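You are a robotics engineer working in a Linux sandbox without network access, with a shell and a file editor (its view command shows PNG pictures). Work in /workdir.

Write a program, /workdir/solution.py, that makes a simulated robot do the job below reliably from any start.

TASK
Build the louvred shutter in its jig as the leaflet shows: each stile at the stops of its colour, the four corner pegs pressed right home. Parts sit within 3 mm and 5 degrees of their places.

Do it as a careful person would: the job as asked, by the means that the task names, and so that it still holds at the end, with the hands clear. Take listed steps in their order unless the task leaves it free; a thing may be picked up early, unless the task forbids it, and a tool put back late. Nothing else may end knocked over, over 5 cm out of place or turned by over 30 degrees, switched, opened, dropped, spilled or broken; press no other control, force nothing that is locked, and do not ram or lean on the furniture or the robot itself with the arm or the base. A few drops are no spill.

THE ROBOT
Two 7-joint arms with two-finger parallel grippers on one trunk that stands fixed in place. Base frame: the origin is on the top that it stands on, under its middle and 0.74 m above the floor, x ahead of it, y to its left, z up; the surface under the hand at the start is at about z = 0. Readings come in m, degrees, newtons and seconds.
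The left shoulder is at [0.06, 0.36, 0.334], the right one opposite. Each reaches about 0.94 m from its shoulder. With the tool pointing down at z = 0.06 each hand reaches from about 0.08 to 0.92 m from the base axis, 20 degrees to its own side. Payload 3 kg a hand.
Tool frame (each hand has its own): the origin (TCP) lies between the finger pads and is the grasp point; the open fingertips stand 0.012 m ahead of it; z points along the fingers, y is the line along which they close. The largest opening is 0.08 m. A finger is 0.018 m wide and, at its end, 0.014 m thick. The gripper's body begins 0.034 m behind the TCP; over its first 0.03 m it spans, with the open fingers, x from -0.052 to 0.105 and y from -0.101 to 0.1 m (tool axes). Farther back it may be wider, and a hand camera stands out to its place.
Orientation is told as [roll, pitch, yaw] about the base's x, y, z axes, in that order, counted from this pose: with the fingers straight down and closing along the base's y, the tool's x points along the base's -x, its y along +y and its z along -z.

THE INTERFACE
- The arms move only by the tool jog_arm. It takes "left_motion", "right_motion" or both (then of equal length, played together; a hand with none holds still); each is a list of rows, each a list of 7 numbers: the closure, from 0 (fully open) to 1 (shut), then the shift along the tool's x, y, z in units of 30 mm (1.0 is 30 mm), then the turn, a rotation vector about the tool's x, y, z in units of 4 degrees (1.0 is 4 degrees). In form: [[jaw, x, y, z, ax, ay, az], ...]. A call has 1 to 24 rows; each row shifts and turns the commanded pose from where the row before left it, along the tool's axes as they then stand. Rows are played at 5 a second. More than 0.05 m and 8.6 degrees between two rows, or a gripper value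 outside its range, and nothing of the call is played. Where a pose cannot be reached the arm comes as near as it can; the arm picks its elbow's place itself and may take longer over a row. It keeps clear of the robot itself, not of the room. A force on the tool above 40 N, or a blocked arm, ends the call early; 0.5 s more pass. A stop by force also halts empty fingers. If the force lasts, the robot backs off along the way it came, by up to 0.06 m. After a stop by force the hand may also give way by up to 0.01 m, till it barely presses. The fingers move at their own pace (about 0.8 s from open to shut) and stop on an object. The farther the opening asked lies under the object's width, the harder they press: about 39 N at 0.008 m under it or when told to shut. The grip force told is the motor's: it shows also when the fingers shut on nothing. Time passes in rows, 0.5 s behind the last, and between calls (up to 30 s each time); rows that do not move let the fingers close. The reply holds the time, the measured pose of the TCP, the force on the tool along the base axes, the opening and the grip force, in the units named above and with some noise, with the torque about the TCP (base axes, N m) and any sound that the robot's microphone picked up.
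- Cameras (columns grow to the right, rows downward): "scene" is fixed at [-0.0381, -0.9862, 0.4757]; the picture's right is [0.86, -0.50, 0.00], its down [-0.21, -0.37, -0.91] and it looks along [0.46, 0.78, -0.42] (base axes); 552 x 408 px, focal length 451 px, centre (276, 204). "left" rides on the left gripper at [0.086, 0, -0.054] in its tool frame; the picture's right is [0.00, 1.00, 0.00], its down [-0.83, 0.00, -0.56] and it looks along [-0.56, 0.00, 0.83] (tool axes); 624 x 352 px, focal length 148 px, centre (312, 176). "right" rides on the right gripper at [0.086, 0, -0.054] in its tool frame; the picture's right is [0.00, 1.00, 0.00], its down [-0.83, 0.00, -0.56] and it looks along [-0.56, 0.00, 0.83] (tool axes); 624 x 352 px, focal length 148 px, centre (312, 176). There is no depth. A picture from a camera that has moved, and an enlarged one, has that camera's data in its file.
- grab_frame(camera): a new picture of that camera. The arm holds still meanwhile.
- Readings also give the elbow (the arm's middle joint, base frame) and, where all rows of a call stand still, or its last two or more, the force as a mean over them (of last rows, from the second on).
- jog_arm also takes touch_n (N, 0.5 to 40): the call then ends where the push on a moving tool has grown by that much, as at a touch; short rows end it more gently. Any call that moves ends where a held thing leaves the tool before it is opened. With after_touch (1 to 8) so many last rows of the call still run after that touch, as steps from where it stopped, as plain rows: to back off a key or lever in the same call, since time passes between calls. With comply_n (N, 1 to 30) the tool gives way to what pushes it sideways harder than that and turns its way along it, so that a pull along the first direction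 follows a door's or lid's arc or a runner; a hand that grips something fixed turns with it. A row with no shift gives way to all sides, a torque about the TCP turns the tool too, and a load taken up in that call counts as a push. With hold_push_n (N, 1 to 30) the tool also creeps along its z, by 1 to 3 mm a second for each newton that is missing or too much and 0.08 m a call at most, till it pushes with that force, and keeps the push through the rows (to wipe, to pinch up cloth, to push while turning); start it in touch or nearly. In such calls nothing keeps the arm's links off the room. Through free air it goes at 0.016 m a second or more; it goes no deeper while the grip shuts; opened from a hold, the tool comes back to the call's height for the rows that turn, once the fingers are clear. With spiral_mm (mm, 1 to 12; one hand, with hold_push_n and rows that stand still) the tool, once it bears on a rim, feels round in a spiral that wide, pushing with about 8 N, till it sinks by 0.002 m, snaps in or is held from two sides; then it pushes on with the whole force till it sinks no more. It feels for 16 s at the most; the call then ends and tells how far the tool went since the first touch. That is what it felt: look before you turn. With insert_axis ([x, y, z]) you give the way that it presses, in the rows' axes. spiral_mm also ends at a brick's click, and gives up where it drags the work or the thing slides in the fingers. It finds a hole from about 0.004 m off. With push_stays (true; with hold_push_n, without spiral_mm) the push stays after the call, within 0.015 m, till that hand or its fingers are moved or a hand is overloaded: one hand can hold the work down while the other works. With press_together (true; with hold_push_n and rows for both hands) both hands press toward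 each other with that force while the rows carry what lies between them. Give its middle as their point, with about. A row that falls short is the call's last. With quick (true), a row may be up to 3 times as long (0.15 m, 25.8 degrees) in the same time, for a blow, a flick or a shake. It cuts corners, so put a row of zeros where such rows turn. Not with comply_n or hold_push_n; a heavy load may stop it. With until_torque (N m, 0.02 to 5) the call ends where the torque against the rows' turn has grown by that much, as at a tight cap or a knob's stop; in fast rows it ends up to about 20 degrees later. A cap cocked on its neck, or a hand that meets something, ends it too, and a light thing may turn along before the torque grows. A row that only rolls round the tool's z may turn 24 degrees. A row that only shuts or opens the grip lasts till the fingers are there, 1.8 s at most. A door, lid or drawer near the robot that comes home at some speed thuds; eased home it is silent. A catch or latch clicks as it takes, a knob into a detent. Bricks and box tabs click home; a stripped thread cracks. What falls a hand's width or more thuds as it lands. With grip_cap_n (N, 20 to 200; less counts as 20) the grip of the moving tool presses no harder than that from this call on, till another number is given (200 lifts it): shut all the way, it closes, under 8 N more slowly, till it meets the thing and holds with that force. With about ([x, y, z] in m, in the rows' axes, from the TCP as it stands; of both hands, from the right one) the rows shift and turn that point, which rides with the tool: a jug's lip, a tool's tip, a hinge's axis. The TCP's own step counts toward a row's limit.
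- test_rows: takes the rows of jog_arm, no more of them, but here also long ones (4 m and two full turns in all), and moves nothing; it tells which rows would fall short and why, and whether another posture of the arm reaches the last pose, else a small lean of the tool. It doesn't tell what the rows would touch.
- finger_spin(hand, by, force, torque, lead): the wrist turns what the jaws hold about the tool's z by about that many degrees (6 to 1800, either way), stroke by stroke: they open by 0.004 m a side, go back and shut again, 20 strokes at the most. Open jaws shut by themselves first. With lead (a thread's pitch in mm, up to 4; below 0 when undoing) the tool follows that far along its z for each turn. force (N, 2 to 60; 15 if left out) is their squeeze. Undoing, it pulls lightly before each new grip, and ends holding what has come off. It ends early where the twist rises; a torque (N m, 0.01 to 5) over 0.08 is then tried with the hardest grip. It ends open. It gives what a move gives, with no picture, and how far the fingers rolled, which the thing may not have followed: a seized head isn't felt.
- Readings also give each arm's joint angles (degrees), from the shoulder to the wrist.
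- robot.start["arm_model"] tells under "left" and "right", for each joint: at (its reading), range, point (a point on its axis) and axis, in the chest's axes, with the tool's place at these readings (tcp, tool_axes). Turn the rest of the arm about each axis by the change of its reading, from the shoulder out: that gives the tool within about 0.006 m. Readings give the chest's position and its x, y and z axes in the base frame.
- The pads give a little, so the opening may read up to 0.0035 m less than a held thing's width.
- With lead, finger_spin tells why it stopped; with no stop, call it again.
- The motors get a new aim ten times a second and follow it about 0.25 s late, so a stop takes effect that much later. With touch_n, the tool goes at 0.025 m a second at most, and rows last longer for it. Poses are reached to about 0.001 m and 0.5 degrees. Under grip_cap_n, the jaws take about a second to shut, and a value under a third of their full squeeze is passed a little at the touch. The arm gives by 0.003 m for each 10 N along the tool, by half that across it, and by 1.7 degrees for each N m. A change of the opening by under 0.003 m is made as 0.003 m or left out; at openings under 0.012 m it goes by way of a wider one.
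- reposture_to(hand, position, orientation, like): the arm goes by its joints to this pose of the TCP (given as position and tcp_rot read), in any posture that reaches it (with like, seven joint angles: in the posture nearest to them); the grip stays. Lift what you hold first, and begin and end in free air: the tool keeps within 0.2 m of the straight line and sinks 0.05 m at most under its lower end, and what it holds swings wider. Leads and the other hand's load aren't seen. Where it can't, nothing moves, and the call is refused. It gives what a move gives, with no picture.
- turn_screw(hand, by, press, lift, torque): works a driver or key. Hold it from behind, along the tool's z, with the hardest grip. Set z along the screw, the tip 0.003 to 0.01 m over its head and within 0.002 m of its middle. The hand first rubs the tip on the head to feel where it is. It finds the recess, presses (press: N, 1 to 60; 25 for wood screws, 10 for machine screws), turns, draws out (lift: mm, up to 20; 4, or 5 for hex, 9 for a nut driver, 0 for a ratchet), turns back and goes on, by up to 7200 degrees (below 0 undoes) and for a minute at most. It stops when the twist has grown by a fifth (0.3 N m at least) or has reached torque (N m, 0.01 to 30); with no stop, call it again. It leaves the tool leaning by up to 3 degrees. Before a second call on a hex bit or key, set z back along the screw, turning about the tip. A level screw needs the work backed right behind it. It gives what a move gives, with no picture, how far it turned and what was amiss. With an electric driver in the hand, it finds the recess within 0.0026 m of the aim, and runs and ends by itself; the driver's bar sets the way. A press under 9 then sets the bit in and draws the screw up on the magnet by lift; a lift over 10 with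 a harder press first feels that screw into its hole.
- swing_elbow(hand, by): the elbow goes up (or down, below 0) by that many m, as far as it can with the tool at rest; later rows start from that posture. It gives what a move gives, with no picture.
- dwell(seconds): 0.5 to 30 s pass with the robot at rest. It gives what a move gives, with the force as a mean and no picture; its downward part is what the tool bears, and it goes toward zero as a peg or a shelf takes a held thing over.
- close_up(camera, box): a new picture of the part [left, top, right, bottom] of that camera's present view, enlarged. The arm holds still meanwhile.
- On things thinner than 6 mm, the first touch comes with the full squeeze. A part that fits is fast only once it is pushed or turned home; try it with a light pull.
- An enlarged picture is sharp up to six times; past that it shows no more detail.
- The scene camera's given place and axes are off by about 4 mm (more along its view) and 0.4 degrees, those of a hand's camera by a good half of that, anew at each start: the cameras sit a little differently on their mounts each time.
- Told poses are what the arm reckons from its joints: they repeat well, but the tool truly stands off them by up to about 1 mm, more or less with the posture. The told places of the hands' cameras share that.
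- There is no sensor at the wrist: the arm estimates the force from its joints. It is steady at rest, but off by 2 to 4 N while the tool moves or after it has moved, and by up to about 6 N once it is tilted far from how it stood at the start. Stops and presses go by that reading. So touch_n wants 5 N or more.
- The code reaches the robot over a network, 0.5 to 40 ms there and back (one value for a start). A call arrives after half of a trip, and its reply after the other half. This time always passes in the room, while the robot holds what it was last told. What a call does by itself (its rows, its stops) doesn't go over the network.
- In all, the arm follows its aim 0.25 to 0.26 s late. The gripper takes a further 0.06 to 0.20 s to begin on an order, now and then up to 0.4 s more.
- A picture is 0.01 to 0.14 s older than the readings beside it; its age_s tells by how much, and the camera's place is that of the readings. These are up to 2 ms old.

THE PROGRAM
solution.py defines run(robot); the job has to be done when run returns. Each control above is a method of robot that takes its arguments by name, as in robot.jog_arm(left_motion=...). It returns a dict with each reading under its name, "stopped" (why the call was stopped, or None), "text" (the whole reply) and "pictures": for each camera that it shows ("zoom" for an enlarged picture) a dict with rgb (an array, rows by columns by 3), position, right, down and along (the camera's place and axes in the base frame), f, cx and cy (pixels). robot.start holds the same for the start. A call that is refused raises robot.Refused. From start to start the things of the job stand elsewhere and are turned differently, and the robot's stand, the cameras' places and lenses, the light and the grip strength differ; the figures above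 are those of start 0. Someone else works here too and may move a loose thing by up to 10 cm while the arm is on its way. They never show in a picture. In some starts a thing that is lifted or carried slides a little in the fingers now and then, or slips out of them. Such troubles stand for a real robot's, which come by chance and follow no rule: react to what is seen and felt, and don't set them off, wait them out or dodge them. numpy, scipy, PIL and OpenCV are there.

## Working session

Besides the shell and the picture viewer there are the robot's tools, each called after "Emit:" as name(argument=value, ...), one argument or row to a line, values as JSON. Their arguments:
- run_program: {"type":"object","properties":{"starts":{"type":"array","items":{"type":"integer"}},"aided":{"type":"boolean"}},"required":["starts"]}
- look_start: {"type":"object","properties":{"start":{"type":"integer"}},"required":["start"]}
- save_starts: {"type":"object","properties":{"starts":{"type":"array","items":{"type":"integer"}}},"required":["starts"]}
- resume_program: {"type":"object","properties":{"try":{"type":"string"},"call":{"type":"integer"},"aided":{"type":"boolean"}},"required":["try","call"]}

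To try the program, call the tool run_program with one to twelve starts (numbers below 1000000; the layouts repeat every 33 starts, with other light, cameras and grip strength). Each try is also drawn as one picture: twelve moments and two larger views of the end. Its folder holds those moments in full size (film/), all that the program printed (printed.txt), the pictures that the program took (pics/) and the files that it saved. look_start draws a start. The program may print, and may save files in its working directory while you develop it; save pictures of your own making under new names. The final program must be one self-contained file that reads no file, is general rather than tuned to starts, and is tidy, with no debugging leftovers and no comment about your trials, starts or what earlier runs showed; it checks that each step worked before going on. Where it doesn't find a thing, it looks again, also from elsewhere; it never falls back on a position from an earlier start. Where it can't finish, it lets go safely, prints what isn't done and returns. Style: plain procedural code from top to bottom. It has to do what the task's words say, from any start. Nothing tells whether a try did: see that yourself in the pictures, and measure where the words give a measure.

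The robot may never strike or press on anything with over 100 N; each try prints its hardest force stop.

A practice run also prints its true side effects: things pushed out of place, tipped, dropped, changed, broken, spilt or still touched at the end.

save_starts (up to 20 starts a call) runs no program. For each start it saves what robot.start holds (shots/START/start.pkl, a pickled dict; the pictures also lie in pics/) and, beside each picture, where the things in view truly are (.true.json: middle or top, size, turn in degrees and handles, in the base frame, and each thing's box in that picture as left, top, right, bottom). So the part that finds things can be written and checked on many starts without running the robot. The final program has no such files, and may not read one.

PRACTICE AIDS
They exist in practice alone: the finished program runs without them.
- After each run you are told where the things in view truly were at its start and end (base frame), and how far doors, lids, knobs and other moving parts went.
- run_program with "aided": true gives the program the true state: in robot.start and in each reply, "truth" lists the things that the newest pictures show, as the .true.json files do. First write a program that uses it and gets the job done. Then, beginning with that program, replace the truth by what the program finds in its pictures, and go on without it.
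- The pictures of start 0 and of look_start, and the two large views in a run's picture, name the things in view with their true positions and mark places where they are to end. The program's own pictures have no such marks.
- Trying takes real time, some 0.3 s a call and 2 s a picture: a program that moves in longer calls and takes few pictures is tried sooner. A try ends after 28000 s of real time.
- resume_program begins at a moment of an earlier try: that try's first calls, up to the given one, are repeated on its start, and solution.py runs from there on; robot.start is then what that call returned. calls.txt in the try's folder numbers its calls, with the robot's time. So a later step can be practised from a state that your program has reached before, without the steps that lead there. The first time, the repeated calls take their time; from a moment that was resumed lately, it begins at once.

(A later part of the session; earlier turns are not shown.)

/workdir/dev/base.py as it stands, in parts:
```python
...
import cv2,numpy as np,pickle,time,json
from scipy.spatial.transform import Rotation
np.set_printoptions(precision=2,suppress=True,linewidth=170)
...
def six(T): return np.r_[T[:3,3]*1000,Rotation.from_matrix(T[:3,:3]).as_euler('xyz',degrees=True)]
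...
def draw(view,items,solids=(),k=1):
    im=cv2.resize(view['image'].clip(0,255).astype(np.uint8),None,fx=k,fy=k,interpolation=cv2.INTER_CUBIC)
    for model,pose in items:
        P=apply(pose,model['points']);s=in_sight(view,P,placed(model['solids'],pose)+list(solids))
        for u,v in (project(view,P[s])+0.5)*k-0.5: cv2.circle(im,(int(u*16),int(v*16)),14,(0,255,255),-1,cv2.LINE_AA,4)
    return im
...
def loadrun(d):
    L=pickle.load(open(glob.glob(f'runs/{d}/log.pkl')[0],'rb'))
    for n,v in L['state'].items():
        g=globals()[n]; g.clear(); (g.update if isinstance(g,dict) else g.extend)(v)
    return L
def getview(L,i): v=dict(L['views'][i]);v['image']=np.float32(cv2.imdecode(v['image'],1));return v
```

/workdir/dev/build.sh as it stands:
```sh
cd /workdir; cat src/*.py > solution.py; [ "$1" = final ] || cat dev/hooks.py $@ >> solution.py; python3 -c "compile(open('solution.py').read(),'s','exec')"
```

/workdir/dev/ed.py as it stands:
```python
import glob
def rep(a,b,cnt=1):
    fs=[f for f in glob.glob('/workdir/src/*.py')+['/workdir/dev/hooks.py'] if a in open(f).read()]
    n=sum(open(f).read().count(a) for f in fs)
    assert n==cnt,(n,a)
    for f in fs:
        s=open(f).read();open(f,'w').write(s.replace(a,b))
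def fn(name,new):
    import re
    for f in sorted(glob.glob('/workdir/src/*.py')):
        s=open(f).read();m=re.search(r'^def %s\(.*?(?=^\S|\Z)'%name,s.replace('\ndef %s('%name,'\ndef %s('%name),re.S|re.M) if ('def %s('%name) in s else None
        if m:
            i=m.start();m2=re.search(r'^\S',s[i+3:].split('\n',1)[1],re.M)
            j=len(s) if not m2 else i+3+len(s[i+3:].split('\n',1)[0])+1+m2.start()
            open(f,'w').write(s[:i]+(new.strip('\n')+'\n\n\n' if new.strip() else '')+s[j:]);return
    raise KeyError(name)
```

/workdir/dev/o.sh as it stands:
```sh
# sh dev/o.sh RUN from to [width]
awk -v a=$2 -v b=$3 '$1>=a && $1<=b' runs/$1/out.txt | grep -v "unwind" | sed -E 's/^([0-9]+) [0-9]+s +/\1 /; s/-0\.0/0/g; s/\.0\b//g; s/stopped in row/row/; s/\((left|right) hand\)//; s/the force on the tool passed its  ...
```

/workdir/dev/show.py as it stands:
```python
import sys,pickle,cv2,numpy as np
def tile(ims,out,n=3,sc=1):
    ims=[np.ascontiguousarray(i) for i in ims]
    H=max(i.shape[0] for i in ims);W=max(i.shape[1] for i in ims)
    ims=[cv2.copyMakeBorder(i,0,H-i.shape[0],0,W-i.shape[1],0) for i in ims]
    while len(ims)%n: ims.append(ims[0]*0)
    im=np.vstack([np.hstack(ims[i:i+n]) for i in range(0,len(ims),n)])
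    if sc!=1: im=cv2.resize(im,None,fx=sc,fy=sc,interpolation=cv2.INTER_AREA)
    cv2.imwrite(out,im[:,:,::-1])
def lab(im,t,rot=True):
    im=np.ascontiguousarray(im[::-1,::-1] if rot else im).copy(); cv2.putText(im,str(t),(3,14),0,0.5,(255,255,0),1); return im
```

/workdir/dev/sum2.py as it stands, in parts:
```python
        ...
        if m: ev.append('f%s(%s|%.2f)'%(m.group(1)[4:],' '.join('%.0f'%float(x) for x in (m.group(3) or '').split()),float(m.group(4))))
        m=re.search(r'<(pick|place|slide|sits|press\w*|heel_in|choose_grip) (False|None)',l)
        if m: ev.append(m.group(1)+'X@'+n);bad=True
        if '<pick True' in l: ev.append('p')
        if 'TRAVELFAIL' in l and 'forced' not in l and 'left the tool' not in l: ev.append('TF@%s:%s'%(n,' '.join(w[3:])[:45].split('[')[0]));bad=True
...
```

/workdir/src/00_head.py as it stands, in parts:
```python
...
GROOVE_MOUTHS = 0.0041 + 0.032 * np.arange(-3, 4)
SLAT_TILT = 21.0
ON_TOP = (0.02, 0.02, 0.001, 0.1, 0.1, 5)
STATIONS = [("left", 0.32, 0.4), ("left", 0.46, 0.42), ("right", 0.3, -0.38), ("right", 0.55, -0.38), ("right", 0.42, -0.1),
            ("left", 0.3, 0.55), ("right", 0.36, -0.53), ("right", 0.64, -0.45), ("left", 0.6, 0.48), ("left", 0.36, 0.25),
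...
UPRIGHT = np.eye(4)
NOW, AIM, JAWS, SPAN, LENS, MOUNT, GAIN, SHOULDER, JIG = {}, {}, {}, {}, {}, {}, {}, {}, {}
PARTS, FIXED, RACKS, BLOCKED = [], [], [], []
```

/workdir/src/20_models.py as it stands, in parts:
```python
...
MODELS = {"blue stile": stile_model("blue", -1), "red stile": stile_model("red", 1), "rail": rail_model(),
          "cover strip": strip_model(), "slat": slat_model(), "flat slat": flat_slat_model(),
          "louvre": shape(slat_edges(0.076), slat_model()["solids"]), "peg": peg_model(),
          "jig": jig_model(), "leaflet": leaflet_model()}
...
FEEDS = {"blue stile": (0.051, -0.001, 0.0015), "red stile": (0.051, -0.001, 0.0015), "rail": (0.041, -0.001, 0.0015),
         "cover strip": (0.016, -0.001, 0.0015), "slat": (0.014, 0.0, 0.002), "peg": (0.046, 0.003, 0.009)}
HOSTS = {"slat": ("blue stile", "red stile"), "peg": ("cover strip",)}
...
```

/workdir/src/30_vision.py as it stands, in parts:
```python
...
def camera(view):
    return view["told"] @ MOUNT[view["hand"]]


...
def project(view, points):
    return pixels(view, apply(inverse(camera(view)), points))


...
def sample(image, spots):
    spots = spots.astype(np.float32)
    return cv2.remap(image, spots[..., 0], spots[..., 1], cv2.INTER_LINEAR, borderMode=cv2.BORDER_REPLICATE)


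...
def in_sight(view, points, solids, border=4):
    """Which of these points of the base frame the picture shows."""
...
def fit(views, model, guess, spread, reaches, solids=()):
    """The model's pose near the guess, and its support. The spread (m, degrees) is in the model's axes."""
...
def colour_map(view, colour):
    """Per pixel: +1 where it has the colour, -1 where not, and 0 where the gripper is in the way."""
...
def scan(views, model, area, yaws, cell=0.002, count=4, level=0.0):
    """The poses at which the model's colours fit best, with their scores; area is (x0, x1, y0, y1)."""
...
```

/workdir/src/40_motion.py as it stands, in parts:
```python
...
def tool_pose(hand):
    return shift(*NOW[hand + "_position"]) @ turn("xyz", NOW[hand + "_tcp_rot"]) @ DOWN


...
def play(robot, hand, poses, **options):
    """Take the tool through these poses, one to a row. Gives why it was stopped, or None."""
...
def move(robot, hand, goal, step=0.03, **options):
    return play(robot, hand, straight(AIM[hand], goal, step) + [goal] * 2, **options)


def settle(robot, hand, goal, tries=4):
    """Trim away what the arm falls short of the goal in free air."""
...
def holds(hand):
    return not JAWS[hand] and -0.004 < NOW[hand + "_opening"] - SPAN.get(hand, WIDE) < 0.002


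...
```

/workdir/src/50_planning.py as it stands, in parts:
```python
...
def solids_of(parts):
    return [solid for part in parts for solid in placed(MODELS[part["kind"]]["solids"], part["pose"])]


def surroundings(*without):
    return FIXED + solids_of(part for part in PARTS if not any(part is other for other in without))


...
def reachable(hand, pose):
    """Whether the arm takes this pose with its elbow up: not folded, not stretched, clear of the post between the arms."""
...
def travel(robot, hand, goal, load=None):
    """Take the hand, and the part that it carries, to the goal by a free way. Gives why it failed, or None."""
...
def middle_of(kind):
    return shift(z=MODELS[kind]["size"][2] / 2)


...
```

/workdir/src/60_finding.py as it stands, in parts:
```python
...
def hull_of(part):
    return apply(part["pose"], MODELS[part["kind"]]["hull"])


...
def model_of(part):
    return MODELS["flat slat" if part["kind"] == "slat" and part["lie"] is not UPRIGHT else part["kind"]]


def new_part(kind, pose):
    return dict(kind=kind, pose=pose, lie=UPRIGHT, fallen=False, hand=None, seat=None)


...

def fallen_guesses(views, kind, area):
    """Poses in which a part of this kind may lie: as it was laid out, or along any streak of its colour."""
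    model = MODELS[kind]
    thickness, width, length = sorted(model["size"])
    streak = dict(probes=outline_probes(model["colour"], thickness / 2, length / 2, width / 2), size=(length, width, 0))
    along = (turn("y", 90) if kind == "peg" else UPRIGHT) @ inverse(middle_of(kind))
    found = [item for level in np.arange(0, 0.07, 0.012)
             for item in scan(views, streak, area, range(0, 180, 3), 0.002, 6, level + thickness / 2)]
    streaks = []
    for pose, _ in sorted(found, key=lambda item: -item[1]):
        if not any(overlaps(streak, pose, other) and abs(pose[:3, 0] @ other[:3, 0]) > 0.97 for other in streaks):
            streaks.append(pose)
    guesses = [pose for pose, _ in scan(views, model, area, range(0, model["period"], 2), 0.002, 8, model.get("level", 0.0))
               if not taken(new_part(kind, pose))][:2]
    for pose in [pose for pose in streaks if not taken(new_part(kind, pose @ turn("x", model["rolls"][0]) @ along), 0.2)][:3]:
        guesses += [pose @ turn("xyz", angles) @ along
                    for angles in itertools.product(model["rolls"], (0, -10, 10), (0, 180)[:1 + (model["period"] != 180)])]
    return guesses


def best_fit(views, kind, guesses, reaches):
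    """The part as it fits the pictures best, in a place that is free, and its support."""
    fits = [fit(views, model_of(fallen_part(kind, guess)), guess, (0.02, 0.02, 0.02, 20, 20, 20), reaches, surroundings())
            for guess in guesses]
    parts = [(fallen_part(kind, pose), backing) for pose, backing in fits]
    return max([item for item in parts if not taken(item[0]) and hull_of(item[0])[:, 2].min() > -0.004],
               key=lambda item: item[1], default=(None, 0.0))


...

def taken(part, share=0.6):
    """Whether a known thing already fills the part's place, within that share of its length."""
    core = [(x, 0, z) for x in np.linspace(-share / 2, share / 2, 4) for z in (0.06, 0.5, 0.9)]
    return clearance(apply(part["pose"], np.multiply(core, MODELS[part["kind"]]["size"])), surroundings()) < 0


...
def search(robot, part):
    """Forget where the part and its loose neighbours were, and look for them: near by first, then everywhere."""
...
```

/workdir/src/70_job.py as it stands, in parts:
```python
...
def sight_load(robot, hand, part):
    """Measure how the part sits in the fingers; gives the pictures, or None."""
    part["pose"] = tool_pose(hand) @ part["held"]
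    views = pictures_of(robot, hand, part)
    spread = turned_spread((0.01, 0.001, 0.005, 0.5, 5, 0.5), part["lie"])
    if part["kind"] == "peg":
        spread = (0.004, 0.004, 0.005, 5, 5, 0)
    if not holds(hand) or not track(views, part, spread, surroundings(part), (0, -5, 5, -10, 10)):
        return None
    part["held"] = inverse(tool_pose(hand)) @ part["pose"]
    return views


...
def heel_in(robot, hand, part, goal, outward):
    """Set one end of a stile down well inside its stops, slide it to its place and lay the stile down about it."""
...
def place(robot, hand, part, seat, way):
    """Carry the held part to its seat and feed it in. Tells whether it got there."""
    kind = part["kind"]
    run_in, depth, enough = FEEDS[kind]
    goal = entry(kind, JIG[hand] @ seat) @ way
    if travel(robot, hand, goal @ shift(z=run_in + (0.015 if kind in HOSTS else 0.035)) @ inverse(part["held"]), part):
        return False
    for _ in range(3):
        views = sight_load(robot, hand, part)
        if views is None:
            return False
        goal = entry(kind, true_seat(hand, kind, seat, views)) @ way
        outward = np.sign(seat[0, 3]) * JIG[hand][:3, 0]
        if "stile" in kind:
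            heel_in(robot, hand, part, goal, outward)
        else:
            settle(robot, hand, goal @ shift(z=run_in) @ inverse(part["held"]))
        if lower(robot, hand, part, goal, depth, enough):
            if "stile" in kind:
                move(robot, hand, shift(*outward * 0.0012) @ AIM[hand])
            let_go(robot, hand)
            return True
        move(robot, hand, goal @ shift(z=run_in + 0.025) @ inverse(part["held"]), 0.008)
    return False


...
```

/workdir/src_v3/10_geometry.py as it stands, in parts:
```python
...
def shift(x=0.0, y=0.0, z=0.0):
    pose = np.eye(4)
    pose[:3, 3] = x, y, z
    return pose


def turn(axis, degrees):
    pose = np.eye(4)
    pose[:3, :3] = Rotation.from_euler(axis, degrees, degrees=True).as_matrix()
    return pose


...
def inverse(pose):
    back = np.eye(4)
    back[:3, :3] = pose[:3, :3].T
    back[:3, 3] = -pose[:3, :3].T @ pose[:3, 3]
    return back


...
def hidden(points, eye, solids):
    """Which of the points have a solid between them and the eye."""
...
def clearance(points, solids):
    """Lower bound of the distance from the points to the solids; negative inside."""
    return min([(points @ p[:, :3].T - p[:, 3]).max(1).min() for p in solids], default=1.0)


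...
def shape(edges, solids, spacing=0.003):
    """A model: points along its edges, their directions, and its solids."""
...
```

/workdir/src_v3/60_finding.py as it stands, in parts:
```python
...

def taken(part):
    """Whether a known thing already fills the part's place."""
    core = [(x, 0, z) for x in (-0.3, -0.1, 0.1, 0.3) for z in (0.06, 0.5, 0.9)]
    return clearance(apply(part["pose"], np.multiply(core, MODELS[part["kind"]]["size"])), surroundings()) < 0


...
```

```bash
cd /workdir && g(){ sh dev/o.sh $1 $2 $3 175 | grep -v "settled\|>choose" | sed -E "s/ o [0-9.]+//; s/\{'touch_n': ([0-9]+)\}/t\1/; s/play . //" ; }; g 020_start26 84 104 | tail -17 | grep -v "^9[0-3]\|^8[5-9]"; g 020_start26 160 165 | head -8; echo; g 020_start11 121 128; grep -h "<choose_grip" runs/020_start8/out.txt | head -3 | cut -c1-100
```

```text
95 27 [431.8 30.7 129.6 -0.1 6.2 -89.8] err (-0.3 0.4 0.2 -0.2 0.1 0.1) F [0.9, -1, -2.9]   q[ 42  13   1 135  -8  37 -41]
97 fit#35 blue stile [96, 97] [430.9 30.6 98.1 -0.2 -0.3 -89.7] d (-0.5 0 0 -0.1 0.1 0.1) sup 0.81
97 >heel_in  left blue stile[430.9 30.6 98.1 -0.2 -0.3 -89.7] [432.1 30.3 11.9 0 0 -89.8] [ 1.  0. -0.]
98 6 [430.7 28.8 124.4 0 15.8 -89.8] err (-0.2 -0.2 -0.2 -0.2 -0.2 0.2) F [2, -1.1, -0.8]   
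100 21 [430.6 28.8 74.4 0 15.8 -89.8] err (-0.3 0.2 0.6 -0.1 0.2 0.1) F [1.7, 0.5, -2.2] t12  
101 6 [433.1 24.8 72.4 0 15.8 -89.8] err (-0.9 0 0.2 -0.1 0.2 0.1) F [1.1, -0.9, -2.3] t12  
102 13 [433 30.1 48.5 0 7.8 -89.8] err (-0.2 -3.5 15.8 4 0 -0.2) F [1.8, -1.3, -1.1] t12 row 8 : TOUCH 
102 <heel_in False
103 12 [432.6 30.7 42.6 0 6.3 -89.8] err (0 -3.7 21.4 5.4 0 -0.1) F [1.3, -0.9, -2.5] t8 row 4 : TOUCH 
104 6 [432.6 28.7 62.6 0 6.3 -89.8] err (-0.2 0 1.3 -0.9 0 0) F [0.4, 2.3, 0.5]   
160 11 [432.6 31.2 119.1 0.7 -11.4 -90.1] err (0.6 -0.9 -0.5 -0.1 -0.6 0.1) F [0.1, 0.5, -3.6]   
160 <place False
160 >put_back  left blue stile[432.4 34.8 88.5 -0.4 8.6 -89.9] [340.2 260.4 -0.3 0 0 1.3]
160 TRAVELFAIL no free way [339.3 260.9 110.9 0.7 -11.4 1]
161 40 [432.6 31.2 12 0.7 -11.4 -90.1] err (0.9 -1.5 56.1 0.5 -0.4 -0.6) F [-0.2, 0.9, -2] t8 row 20 : TOUCH 
161 <put_back None
162 4 [433.5 29.7 68.1 1.1 -10.9 -90.8] err (1.3 0.6 1.1 -0.6 -0.2 0.5) F [-0.1, 0.7, -2.4]   
163 9 [432.8 37.3 107.4 1.1 -10.9 -90.8] err (0.8 0.8 0.8 -0.6 -0.2 0.5) F [1, 1, -2.2]   

121 6 [430.5 27.7 123 -0.1 9.8 -89.9] err (0.7 0.3 -0.8 0.1 0.2 0) F [-1.1, -0.4, -2.5]   
124 21 [430.5 27.8 73 -0.1 9.8 -89.9] err (0.2 0.2 -0.5 0.1 0.2 0) F [-2.8, -0.2, -2.5] t12  
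125 6 [432.9 23.8 71 -0.1 9.8 -89.9] err (-0.3 -0.2 -0.5 0.2 0.2 -0.2) F [-4.1, 0.7, -1] t12  
126 13 [432.9 28.9 47.3 -0.2 1.8 -89.9] err (-0.7 -3.6 18.8 5.6 0 0) F [-3.1, 1.6, -1.2] t12 row 5 : TOUCH 
126 <heel_in False
127 13 [432.5 29.5 41.3 -0.2 0.3 -89.9] err (-0.3 -3 18 4.5 0.1 0.1) F [-3.9, 3.6, -1.9] t8 row 5 : TOUCH 
128 6 [432.5 27.5 58 -0.2 0.3 -89.9] err (-0.1 0.5 -0.4 0.4 -0.2 0) F [-4.6, 5.3, -2.9]   
81 124s   <choose_grip <left,[0.0 0.0 31.8 0.0 12.0 0.0],[0.0 0.0 0.0 0.0 0.0 0.0]>
182 331s   <choose_grip <left,[14.5 0.0 32.5 0.0 22.0 0.0],[0.0 0.0 0.0 0.0 0.0 0.0]>
209 388s   <choose_grip <left,[0.0 0.0 32.2 0.0 18.0 0.0],[0.0 0.0 0.0 0.0 0.0 0.0]>
```

```bash
cd /workdir && cat > dev/g.sh <<'E'
sh dev/o.sh $1 $2 $3 175 | grep -v "settled\|>choose" | sed -E "s/ o [0-9.]+//; s/\{'touch_n': ([0-9]+)\}/t\1/; s/play . //; s/ +q\[.*//"
E
sh dev/g.sh 020_start26 105 121 | grep -v heel | head -8; echo; sh dev/g.sh 020_start11 129 140 | head -5; echo; sh dev/g.sh 020_start8 95 104 | grep -v "fit#3[3-6]"; grep -h "^[0-9]* [0-9]*s  JIG" runs/020*/out.txt | cut -d' ' -f4-11 | paste - -
```

```text
106 6 [434.6 30.5 62.6 0 6.3 -89.8] err (-2 -0.8 1.3 -0.8 0.1 -0.1) F [-5.5, -1.3, 3]   
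109 11 [432.1 30.5 42.6 0 6.3 -89.8] err (-0.2 -0.2 21.4 -0.8 0 0) F [-0.5, 0.5, -2.3] t8 row 4 : TOUCH 
110 6 [432.1 28.5 62.5 0 6.3 -89.8] err (0.2 0.1 1.4 -0.3 0.1 0) F [0.1, 0.8, 2.1]   
112 6 [434.1 30.5 62.5 0 6.3 -89.8] err (-1.1 0 1.3 -0.2 0.3 -0.2) F [-5.1, 0.6, 3.4]   
115 11 [432.1 30.5 42.6 0 6.3 -89.8] err (-0.6 -0.3 21.1 -0.2 0.2 0) F [1.4, 0, -3.6] t8 row 4 : TOUCH 
116 11 [432.6 30.7 119.6 0 6.3 -89.8] err (0.4 -0.2 -0.4 0 -0.1 0) F [0.4, -0.3, -2.2]   
118 fit#36 blue stile [117, 118] [432.5 34.6 88.4 0 9 -89.6] d (0 4.5 0.9 9 0.2 0.2) sup 0.79

130 6 [434.5 28.6 58 -0.2 0.3 -89.9] err (-2.2 -0.4 -0.6 0.3 -0.2 0) F [-10.3, -0.7, -1.4]   
133 10 [432.4 28.6 41.3 -0.2 0.3 -89.9] err (-0.1 -0.3 11.3 -0.1 -0.4 0) F [-1.4, 0.3, -2.9] t8 row 5 : TOUCH 
134 6 [432.4 26.6 51.1 -0.2 0.3 -89.9] err (0.1 1.7 -0.9 0.2 0.1 0) F [-5.7, 6.8, -1.6]   
136 6 [434.4 28.8 51.1 -0.2 0.3 -89.9] err (-2.2 -0.4 -0.8 0.2 0.1 0) F [-9.7, 0.5, -1.9]   
139 8 [431.9 28.8 41.3 -0.2 0.3 -89.9] err (0.2 0.5 0.6 -0.1 -0.1 0) F [-2.2, 2.2, 1.5] t8  

95 fit#32 blue stile [94, 95] [431.6 24 98.2 -0.2 -11.5 -90] d (-0.1 -5.7 -0.4 -11.6 0.1 0.3) sup 0.67
95 >heel_in  left blue stile[431.6 24 98.2 -0.2 -11.5 -90] [432 29.9 11.9 -0.1 0.1 -90.1] [ 1. -0. -0.]
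96 8 [430.2 26.9 125.3 -0.1 33.1 -90.3] err (-0.6 -0.2 0.9 -0.2 -0.2 -0.2) F [2.1, 0.7, -2.4]   
99 21 [430.1 26.9 75.3 -0.1 33.1 -90.3] err (0.4 0.5 -0.8 0.1 -0.1 -0.1) F [1.5, -0.7, -2.1] t12  
100 6 [432.5 22.9 73.3 -0.1 33.1 -90.3] err (0 -0.4 -0.8 0.1 0 -0.1) F [1, 0, -2.6] t12  
101 13 [432.5 28.4 49.6 -0.1 25.1 -90.3] err (0 -2.9 12.2 3.2 0.1 0.3) F [1.6, -0.6, -1.9] t12 row 8 : TOUCH 
101 <heel_in False
102 11 [432.1 29 43.7 -0.1 23.6 -90.3] err (0.5 -3.3 18.3 3.9 0.1 0.3) F [1.6, -0.1, -1.7] t8 row 3 : TOUCH 
103 6 [432.1 27 60.6 -0.1 23.6 -90.3] err (0.1 0.5 1.2 -0.2 -0.1 0) F [-2.8, 3.3, 4.5]   
JIG left [334.9 30.4 -0.1 0.1 0.0 0.0]	JIG right [334.8 30.4 -0.1 0.1 0.0 -0.2]
JIG left [334.8 30.4 0.1 0.1 0.0 0.0]	JIG right [335.0 30.4 0.4 0.0 -0.0 -0.1]
JIG left [334.6 30.3 -0.2 0.1 0.1 0.1]	JIG right [334.8 30.9 0.1 0.1 0.1 -0.0]
JIG left [334.8 30.0 -0.1 -0.0 0.0 0.2]	JIG right [334.5 30.2 -0.0 -0.0 0.0 0.4]
JIG left [334.6 31.2 0.3 0.2 0.0 -0.1]	JIG right [334.6 29.8 0.1 0.0 0.0 -0.3]
JIG left [334.4 29.4 0.6 -0.0 0.1 0.4]	JIG right [335.8 29.4 -0.2 -0.0 0.0 -0.2]
JIG left [334.7 30.0 0.1 0.1 0.1 -0.1]	JIG right [335.2 30.3 0.3 0.1 0.0 -0.1]
JIG left [335.1 30.2 -0.1 0.1 -0.0 -0.3]	JIG right [335.2 30.4 -0.2 0.1 -0.1 0.3]
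```

```bash
cd /workdir && grep "fit#8[4-7] " runs/020_start9/out.txt | cut -c1-130; cat > dev/t2.py <<'E'
exec(open('dev/base.py').read())
L=loadrun('020_start9');ims=[]
for n in (84,87):
    ids,name,guess,spread,reaches,solids,T=L['fits'][n];v=getview(L,ids[0]);ims.append(draw(v,[(MODELS[name],T)],solids))
ims+= [draw(getview(L,i),[]) for i in eval(__import__('re').search(r'fit#130 BEST of \d+ (\[.*?\])',open('runs/020_start9/out.txt').read()).group(1))]
ims.append(cv2.resize(cv2.imread('runs/020_start9/film/11_2072s.png')[...,::-1],(624,352)))
tile(ims,'v/a.png',3,0.8)
E
python3 dev/t2.py; grep "fit#130 BEST" runs/020_start9/out.txt
```

```text
787 1244s    fit#84 slat [786, 787] [335.0 52.6 67.3 20.9 0.4 0.7] d (0.7 0.1 0.5 -0.0 0.4 0.6) sup 0.50
787 1244s    fit#85 slat [786, 787] [330.2 52.6 67.4 20.9 0.2 0.7] d (-0.4 0.1 0.6 -0.0 0.3 0.5) sup 0.17
787 1244s    fit#86 slat [786, 787] [335.0 52.6 67.3 20.9 0.4 0.7] d (-3.1 0.1 0.5 -0.0 0.4 0.5) sup 0.50
787 1244s    fit#87 slat [786, 787] [327.0 52.6 67.4 20.9 0.3 0.7] d (0.2 0.1 0.5 -0.0 0.3 0.5) sup 0.83
928 1516s     fit#130 BEST of 0 [923, 926, 928] <None,0.0000>
```

View /workdir/v/a.png

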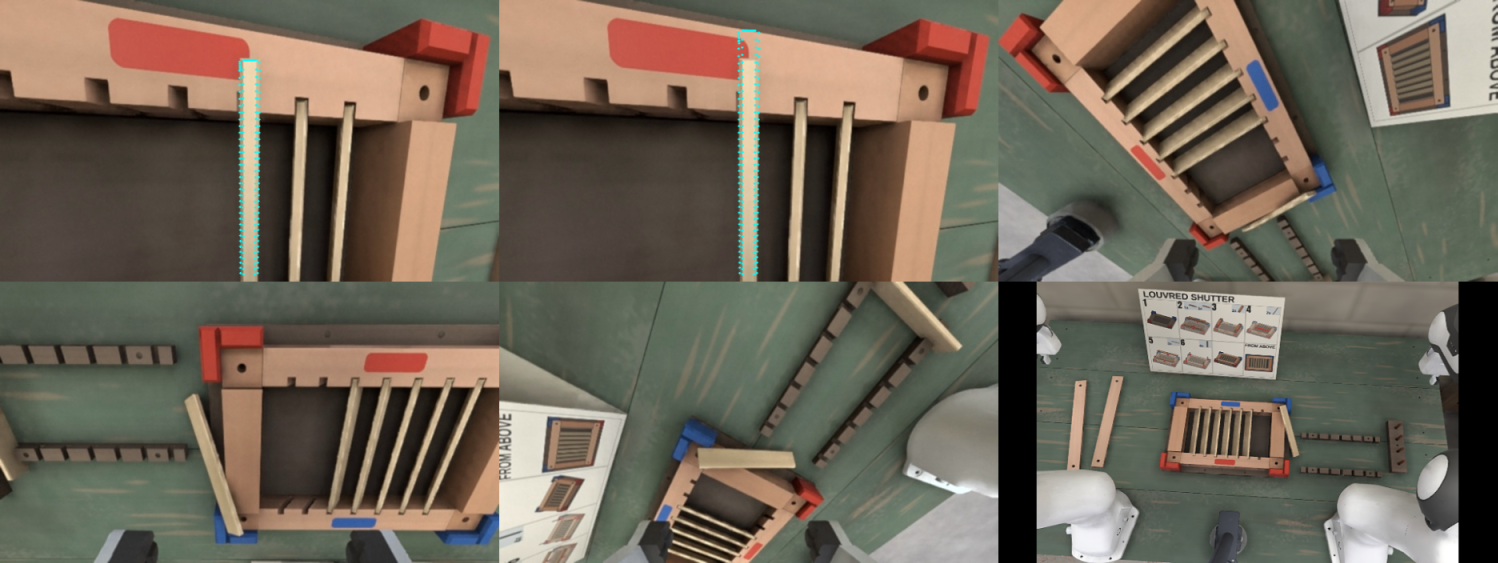

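```bash
cd /workdir && cat > dev/t1.py <<'E'
exec(open('dev/ed.py').read())
fn('fallen_guesses','''
def strays(views, colour, area):
    """Clouds of points, the largest first, that show this colour from all sides though no known part explains it."""
    grid = np.moveaxis(np.mgrid[area[0]:area[1]:0.003, area[2]:area[3]:0.003, 0.002:0.12:0.003], 0, 3)
    coloured = np.array([sample(colour_map(view, colour), project(view, grid).reshape(len(grid), -1, 2)).ravel() > 0
                         for view in views])
    likely = coloured.sum(0) >= 2
    points, votes = grid.reshape(-1, 3)[likely], 0
    similar = solids_of(part for part in PARTS if MODELS[part["kind"]]["colour"] == colour)
    for view, matching in zip(views, coloured[:, likely]):
        eye = camera(view)[:3, 3]
        explained = hidden(2 * points - eye, eye, [solid + (0, 0, 0, 0.002) for solid in similar])
        votes = votes + in_sight(view, points, surroundings()) * np.where(matching, np.where(explained, 0.5, 1), -2)
    likely[likely] = votes >= 2
    labels, _ = ndimage.label(likely.reshape(grid.shape[:3]), np.ones((3, 3, 3)))
    sizes = np.bincount(labels.ravel())
    return [grid[labels == label] for label in np.argsort(-sizes) if label and sizes[label] > 15]


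def fallen_guesses(views, kind, area):
    """Poses in which a part of this kind may lie: as it was laid out, or along any stray streak of its colour."""
    model, length = MODELS[kind], max(MODELS[kind]["size"])
    laid_out = scan(views, model, area, range(0, model["period"], 2), 0.002, 8, model.get("level", 0.0))
    guesses = [pose for pose, _ in laid_out if not taken(new_part(kind, pose))][:2]
    streaks = []
    for cloud in strays(views, model["colour"], np.add(area, np.multiply(length / 2, (-1, 1, -1, 1)))):
        middle = cloud.mean(0)
        axis = np.linalg.eigh(np.cov(cloud.T))[1][:, -1]
        low, high = np.percentile((cloud - middle) @ axis, (0.5, 99.5))
        pose = shift(*middle) @ turn("yz", np.degrees([-np.arcsin(axis[2]), np.arctan2(axis[1], axis[0])]))
        places = [(low + high) / 2] if high - low > 0.95 * length else [low + length / 2, high - length / 2]
        if 0.4 * length < high - low < 1.4 * length:
            streaks.append([pose @ shift(x, 0, z) for x in places for z in (0, -0.008)])
    along = (turn("y", 90) if kind == "peg" else UPRIGHT) @ inverse(middle_of(kind))
    ends = (0,) if model["period"] == 180 else (0, 180)
    return guesses + [pose @ turn("xz", angles) @ along
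                      for poses in streaks[:3] for pose in poses for angles in itertools.product(model["rolls"], ends)]
''')
rep('from scipy.spatial','from scipy import ndimage\nfrom scipy.spatial')
rep('''def taken(part, share=0.6):
    """Whether a known thing already fills the part's place, within that share of its length."""
    core = [(x, 0, z) for x in np.linspace(-share / 2, share / 2, 4) for z in (0.06, 0.5, 0.9)]''','''def taken(part):
    """Whether a known thing already fills the part's place."""
    core = [(x, 0, z) for x in (-0.3, -0.1, 0.1, 0.3) for z in (0.06, 0.5, 0.9)]''')
E
python3 dev/t1.py; cat > dev/fal.py <<'E'
exec(open('dev/base.py').read())
import re
for d in [x for a in sys.argv[1:] for x in sorted(glob.glob(f'runs/{a}*'))]:
    T=open(d+'/out.txt').read();L=None;last=None;n=0
    for m in re.finditer(r'>spot_fallen +\w+ ([a-z ]+) (\S+) (\S+)\n(?:(?!<spot_fallen).*\n)*?.*BEST of \d+ (\[.*?\]) <(?:\D*\[(.*?)\]|None),([\d.]+)>',T):
        kind,x,y,ids,old,sup=m.groups();x=float(x);y=float(y)
        if last and last[0]==kind and abs(last[1]-x)+abs(last[2]-y)<0.03 or (y>0.2 and kind in('slat','peg') and n>0): continue
        n+=y>0.2 and kind in('slat','peg')
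        last=(kind,x,y);L=L or loadrun(d[5:]);V=[getview(L,i) for i in eval(ids)];PARTS[:]=V[0]['parts']
        t=time.time();G=fallen_guesses(V,kind,(x-.14,x+.14,y-.14,y+.14));p,b=best_fit(V,kind,G,(0.008,0.005,0.003,0.0015))
        o=np.array(old.split(),float) if old else None
        same=p is not None and o is not None and np.linalg.norm((shift(*o[:3]/1000)@turn('xyz',o[3:])@middle_of(kind)-p['pose']@middle_of(kind))[:3,3])<0.004
        if same and b>float(sup)-0.1 or (b<0.3 and float(sup)<0.5): print('.',end='');continue
        print('\n',d[5:],kind,ids,len(G),'old',old,sup[:4],'new',p and six(p['pose']).round(),round(b,2),'%.0fs'%(time.time()-t))
E
python3 dev/fal.py 016 018 019 020
```

```text
......................
 016_start29 peg [956, 958, 960] 9 old 309.6 -484.7 2.8 0.3 0.7 16.2 0.98 new [ 310. -485.    4.    0.    1.   16.] 0.77 1s
..
 016_start29 peg [1133, 1136, 1138] 24 old 258.5 -44.3 48.1 2.9 -90.0 86.5 0.61 new [265.   3.  88. 180. -22. 112.] 0.5 2s
....
 018_start20 slat [256, 259, 261] 8 old None 0.00 new [ 313.   -4.   39.   91.  -12. -179.] 0.99 2s
..
 018_start20 slat [419, 421, 423] 8 old 315.5 26.2 56.8 57.2 -1.4 2.7 0.56 new [ 313.   -4.   39.   90.  -12. -179.] 1.0 2s
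..
 018_start20 slat [448, 450, 452] 16 old None 0.00 new [ 335.  -67.   95.  106.  -43. -139.] 0.64 2s

 018_start20 slat [455, 457, 459] 18 old 427.1 409.5 39.1 -47.9 -16.3 12.0 0.35 new [ 324.  462.   78.   -8.    4. -175.] 0.37 5s

 018_start20 slat [525, 527, 530] 32 old None 0.00 new [ 312.   -4.   40.   91.  -12. -179.] 1.0 4s
.....................
 020_start9 slat [923, 926, 928] 8 old None 0.00 new [ 361. -163.   33.   44.   21. -161.] 0.92 2s

 020_start9 slat [1041, 1043, 1045] 16 old None 0.00 new [ 358. -209.  115.  -42.  -39. -126.] 0.43 2s
.
 020_start9 slat [1055, 1057, 1059] 8 old None 0.00 new [ 362. -163.   31.   39.   21. -161.] 0.66 2s
..
 020_start9 slat [1076, 1078, 1080] 8 old None 0.00 new [ 360. -165.   34.   50.   22. -161.] 1.0 2s
..
```

```bash
cd /workdir && sh dev/o.sh 016_start29 1138 1175 110 | grep "BEST\|<pick\|<install"; cat > dev/t2.py <<'E'
exec(open('dev/base.py').read())
L=loadrun('016_start29');V=[getview(L,i) for i in (1133,1136,1138)]
tile([draw(v,[]) for v in V]+[np.dstack([np.uint8(colour_map(v,'peg')*127+128)]*3) for v in V],'v/a.png',3,0.7)
E
python3 dev/t2.py
```

```text
1138 fit#289 BEST of 6 [1133, 1136, 1138] <peg[258.5 -44.3 48.1 2.9 -90 86.5],0.6154>
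1145 fit#290 BEST of 2 [1140, 1143, 1145] <peg[258 -102 45 -179.8 -89.3 89.3],0.3889>
```

View /workdir/v/a.png

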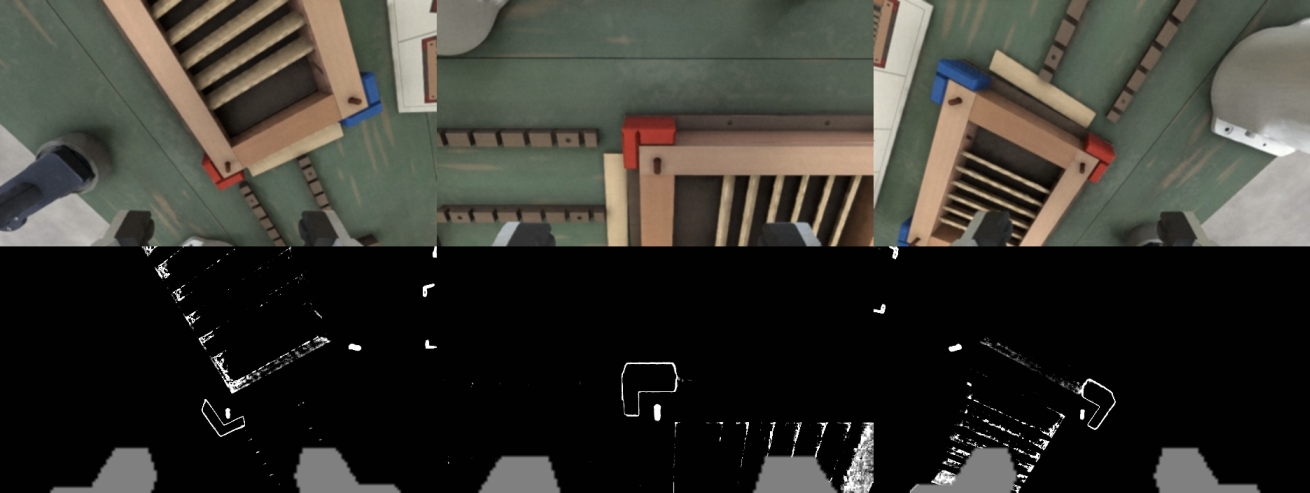

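```bash
cd /workdir && cat > dev/t1.py <<'E'
exec(open('dev/ed.py').read())
fn('heel_in','''
def touch_off(robot, hand, start, direction):
    """Edge the tool from the start in this direction till it moves no further. Gives how far it came."""
    came = [-1.0]
    for asked in np.arange(0.0012, 0.0062, 0.0007):
        play(robot, hand, [shift(*direction * asked) @ start] * 2)
        came.append((tool_pose(hand)[:3, 3] - start[:3, 3]) @ direction)
        if came[-1] < min(came[-2] + 0.0003, asked - 0.001):
            break
    return came[-1]


def dip_in(robot, hand, part, goal, outward):
    """Dip one end of a stile or rail between the stops, feel for its stop and level it there. Gives the goal as felt.

    A stile goes in a little inward of its seat and feels for the stops at its side just above the jig's floor.
    """
    length, run_in, stile = MODELS[part["kind"]]["size"][0], FEEDS[part["kind"]][0], "stile" in part["kind"]
    dip = run_in - 0.0015 - length * np.sin(np.radians(DIP_TILT))

    def tool(end, along, height, tilt):
        heel = shift(end * length / 2, 0, 0.056 - run_in)
        return (shift(*-outward * INSET * stile) @ shift(z=height) @ goal @ shift(end * (along - INSET))
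                @ heel @ turn("y", end * tilt) @ inverse(part["held"] @ heel))

    end = 1 if reachable(hand, tool(1, 0, dip, DIP_TILT)) else -1
    settle(robot, hand, tool(end, 0, run_in, DIP_TILT), 1)
    if move(robot, hand, tool(end, 0, dip, DIP_TILT), 0.003, touch_n=8):
        return goal
    stop = touch_off(robot, hand, AIM[hand], end * goal[:3, 0])
    move(robot, hand, tool(end, stop + 0.0002, dip, 0), 0.002, touch_n=8)
    settle(robot, hand, tool(end, stop - PLAY, dip, 0), 2)
    felt = goal @ shift(end * (stop - PLAY - INSET))
    if stile and not move(robot, hand, tool(end, stop - PLAY, 0.009, 0), 0.003, touch_n=8):
        felt = shift(*outward * (touch_off(robot, hand, AIM[hand], outward) - INSET - 0.0002)) @ felt
        move(robot, hand, shift(z=0.009) @ felt @ inverse(part["held"]))
    return felt
''')
rep('''        if "stile" in kind:
            heel_in(robot, hand, part, goal, outward)
''','''        if "stile" in kind or kind == "rail":
            goal = dip_in(robot, hand, part, goal, outward)
''')
rep('SLAT_TILT = 21.0\n','SLAT_TILT = 21.0\nDIP_TILT, INSET, PLAY = 3.0, 0.0025, 0.0005\n')
rep(' heel_in ',' dip_in touch_off ')
fn('track','''
def track(views, part, spread, solids, pivots=(0,), slides=(0, -1, 1, -2, 2)):
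    """Fit the part anew, also pivoted in the pads or further along its length. Tells whether it was recognised."""
    model, tool, best = model_of(part), views[0]["tool"], (None, 0.0)
    thin = part["kind"] in ("slat", "peg")
    reaches = (0.0025, 0.0015, 0.0007, 0.0005) if thin else (0.005, 0.003, 0.0015, 0.0007)
    for pivot, along in itertools.product(pivots, slides):
        if best[1] > (0.55 if pivot else 0.7):
            break
        guess = tool @ turn("y", pivot) @ inverse(tool) @ part["pose"] @ shift(along * 1.5 * reaches[0])
        best = max(best, fit(views, model, guess, spread, reaches, solids), key=lambda item: item[1])
    if best[1] > 0.45:
        part["pose"] = best[0]
    return best[1] > 0.45
''')
rep('''    if not holds(hand) or not track(views, part, spread, surroundings(part), (0, -5, 5, -10, 10)):''','''    guesses = dict(slides=(0,)) if model_of(part) is MODELS["slat"] else dict(pivots=(0, -5, 5, -10, 10))
    if not holds(hand) or not track(views, part, spread, surroundings(part), **guesses):''')
rep('''    if travel(robot, hand, goal @ shift(z=run_in + (0.015 if kind in HOSTS else 0.035)) @ inverse(part["held"]), part):
        return False
    for _ in range(3):
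        views = sight_load(robot, hand, part)
        if views is None:
            return False
''','''    hover = shift(z=run_in + (0.015 if kind in HOSTS else 0.035))
    if travel(robot, hand, goal @ hover @ inverse(part["held"]), part):
        return False
    for _ in range(3):
        views = sight_load(robot, hand, part)
        if not views and holds(hand) and not travel(robot, hand, shift(*AIM[hand][:2, 0] * -0.025) @ AIM[hand], part):
            views = sight_load(robot, hand, part)
        if not views:
            return False
''')
rep('''goal @ shift(z=run_in + 0.025) @ inverse(part["held"]), 0.008)''','''goal @ hover @ inverse(part["held"]), 0.004)''')
rep('''    return max([item for item in parts if not taken(item[0]) and hull_of(item[0])[:, 2].min() > -0.004],
               key=lambda item: item[1], default=(None, 0.0))''','''    return max([item for item in parts if not taken(item[0]) and rests(item[0])], key=lambda item: item[1], default=(None, 0.0))''')
rep('''def best_fit(''','''def rests(part):
    """Whether the part lies on the bench or on something known, rather than under the bench or in mid air."""
    lowest = hull_of(part)[:, 2].min()
    return lowest > -0.004 and min(lowest, clearance(hull_of(part), surroundings() + RACKS)) < 0.01


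def best_fit(''')
E
python3 dev/t1.py && sed -i 's/|heel_in//' dev/sum2.py && python3 - <<'E'
s=open('/workdir/dev/sum2.py').read()
s=s.replace("        if '<pick True'","        if \"'touch_n': 8\" in l and 'TOUCH' in l and ' o 0.0' not in l: ev.append('c@'+n);bad=True\n        if '<pick True'")
open('/workdir/dev/sum2.py','w').write(s)
E
sh dev/build.sh
```

```text
Traceback (most recent call last):
  File "/workdir/dev/t1.py", line 83, in <module>
    rep('''def best_fit(''','''def rests(part):
    ~~~^^^^^^^^^^^^^^^^^^^^^^^^^^^^^^^^^^^^^^^^
  File "<string>", line 5, in rep
AssertionError: (2, 'def best_fit(')
```

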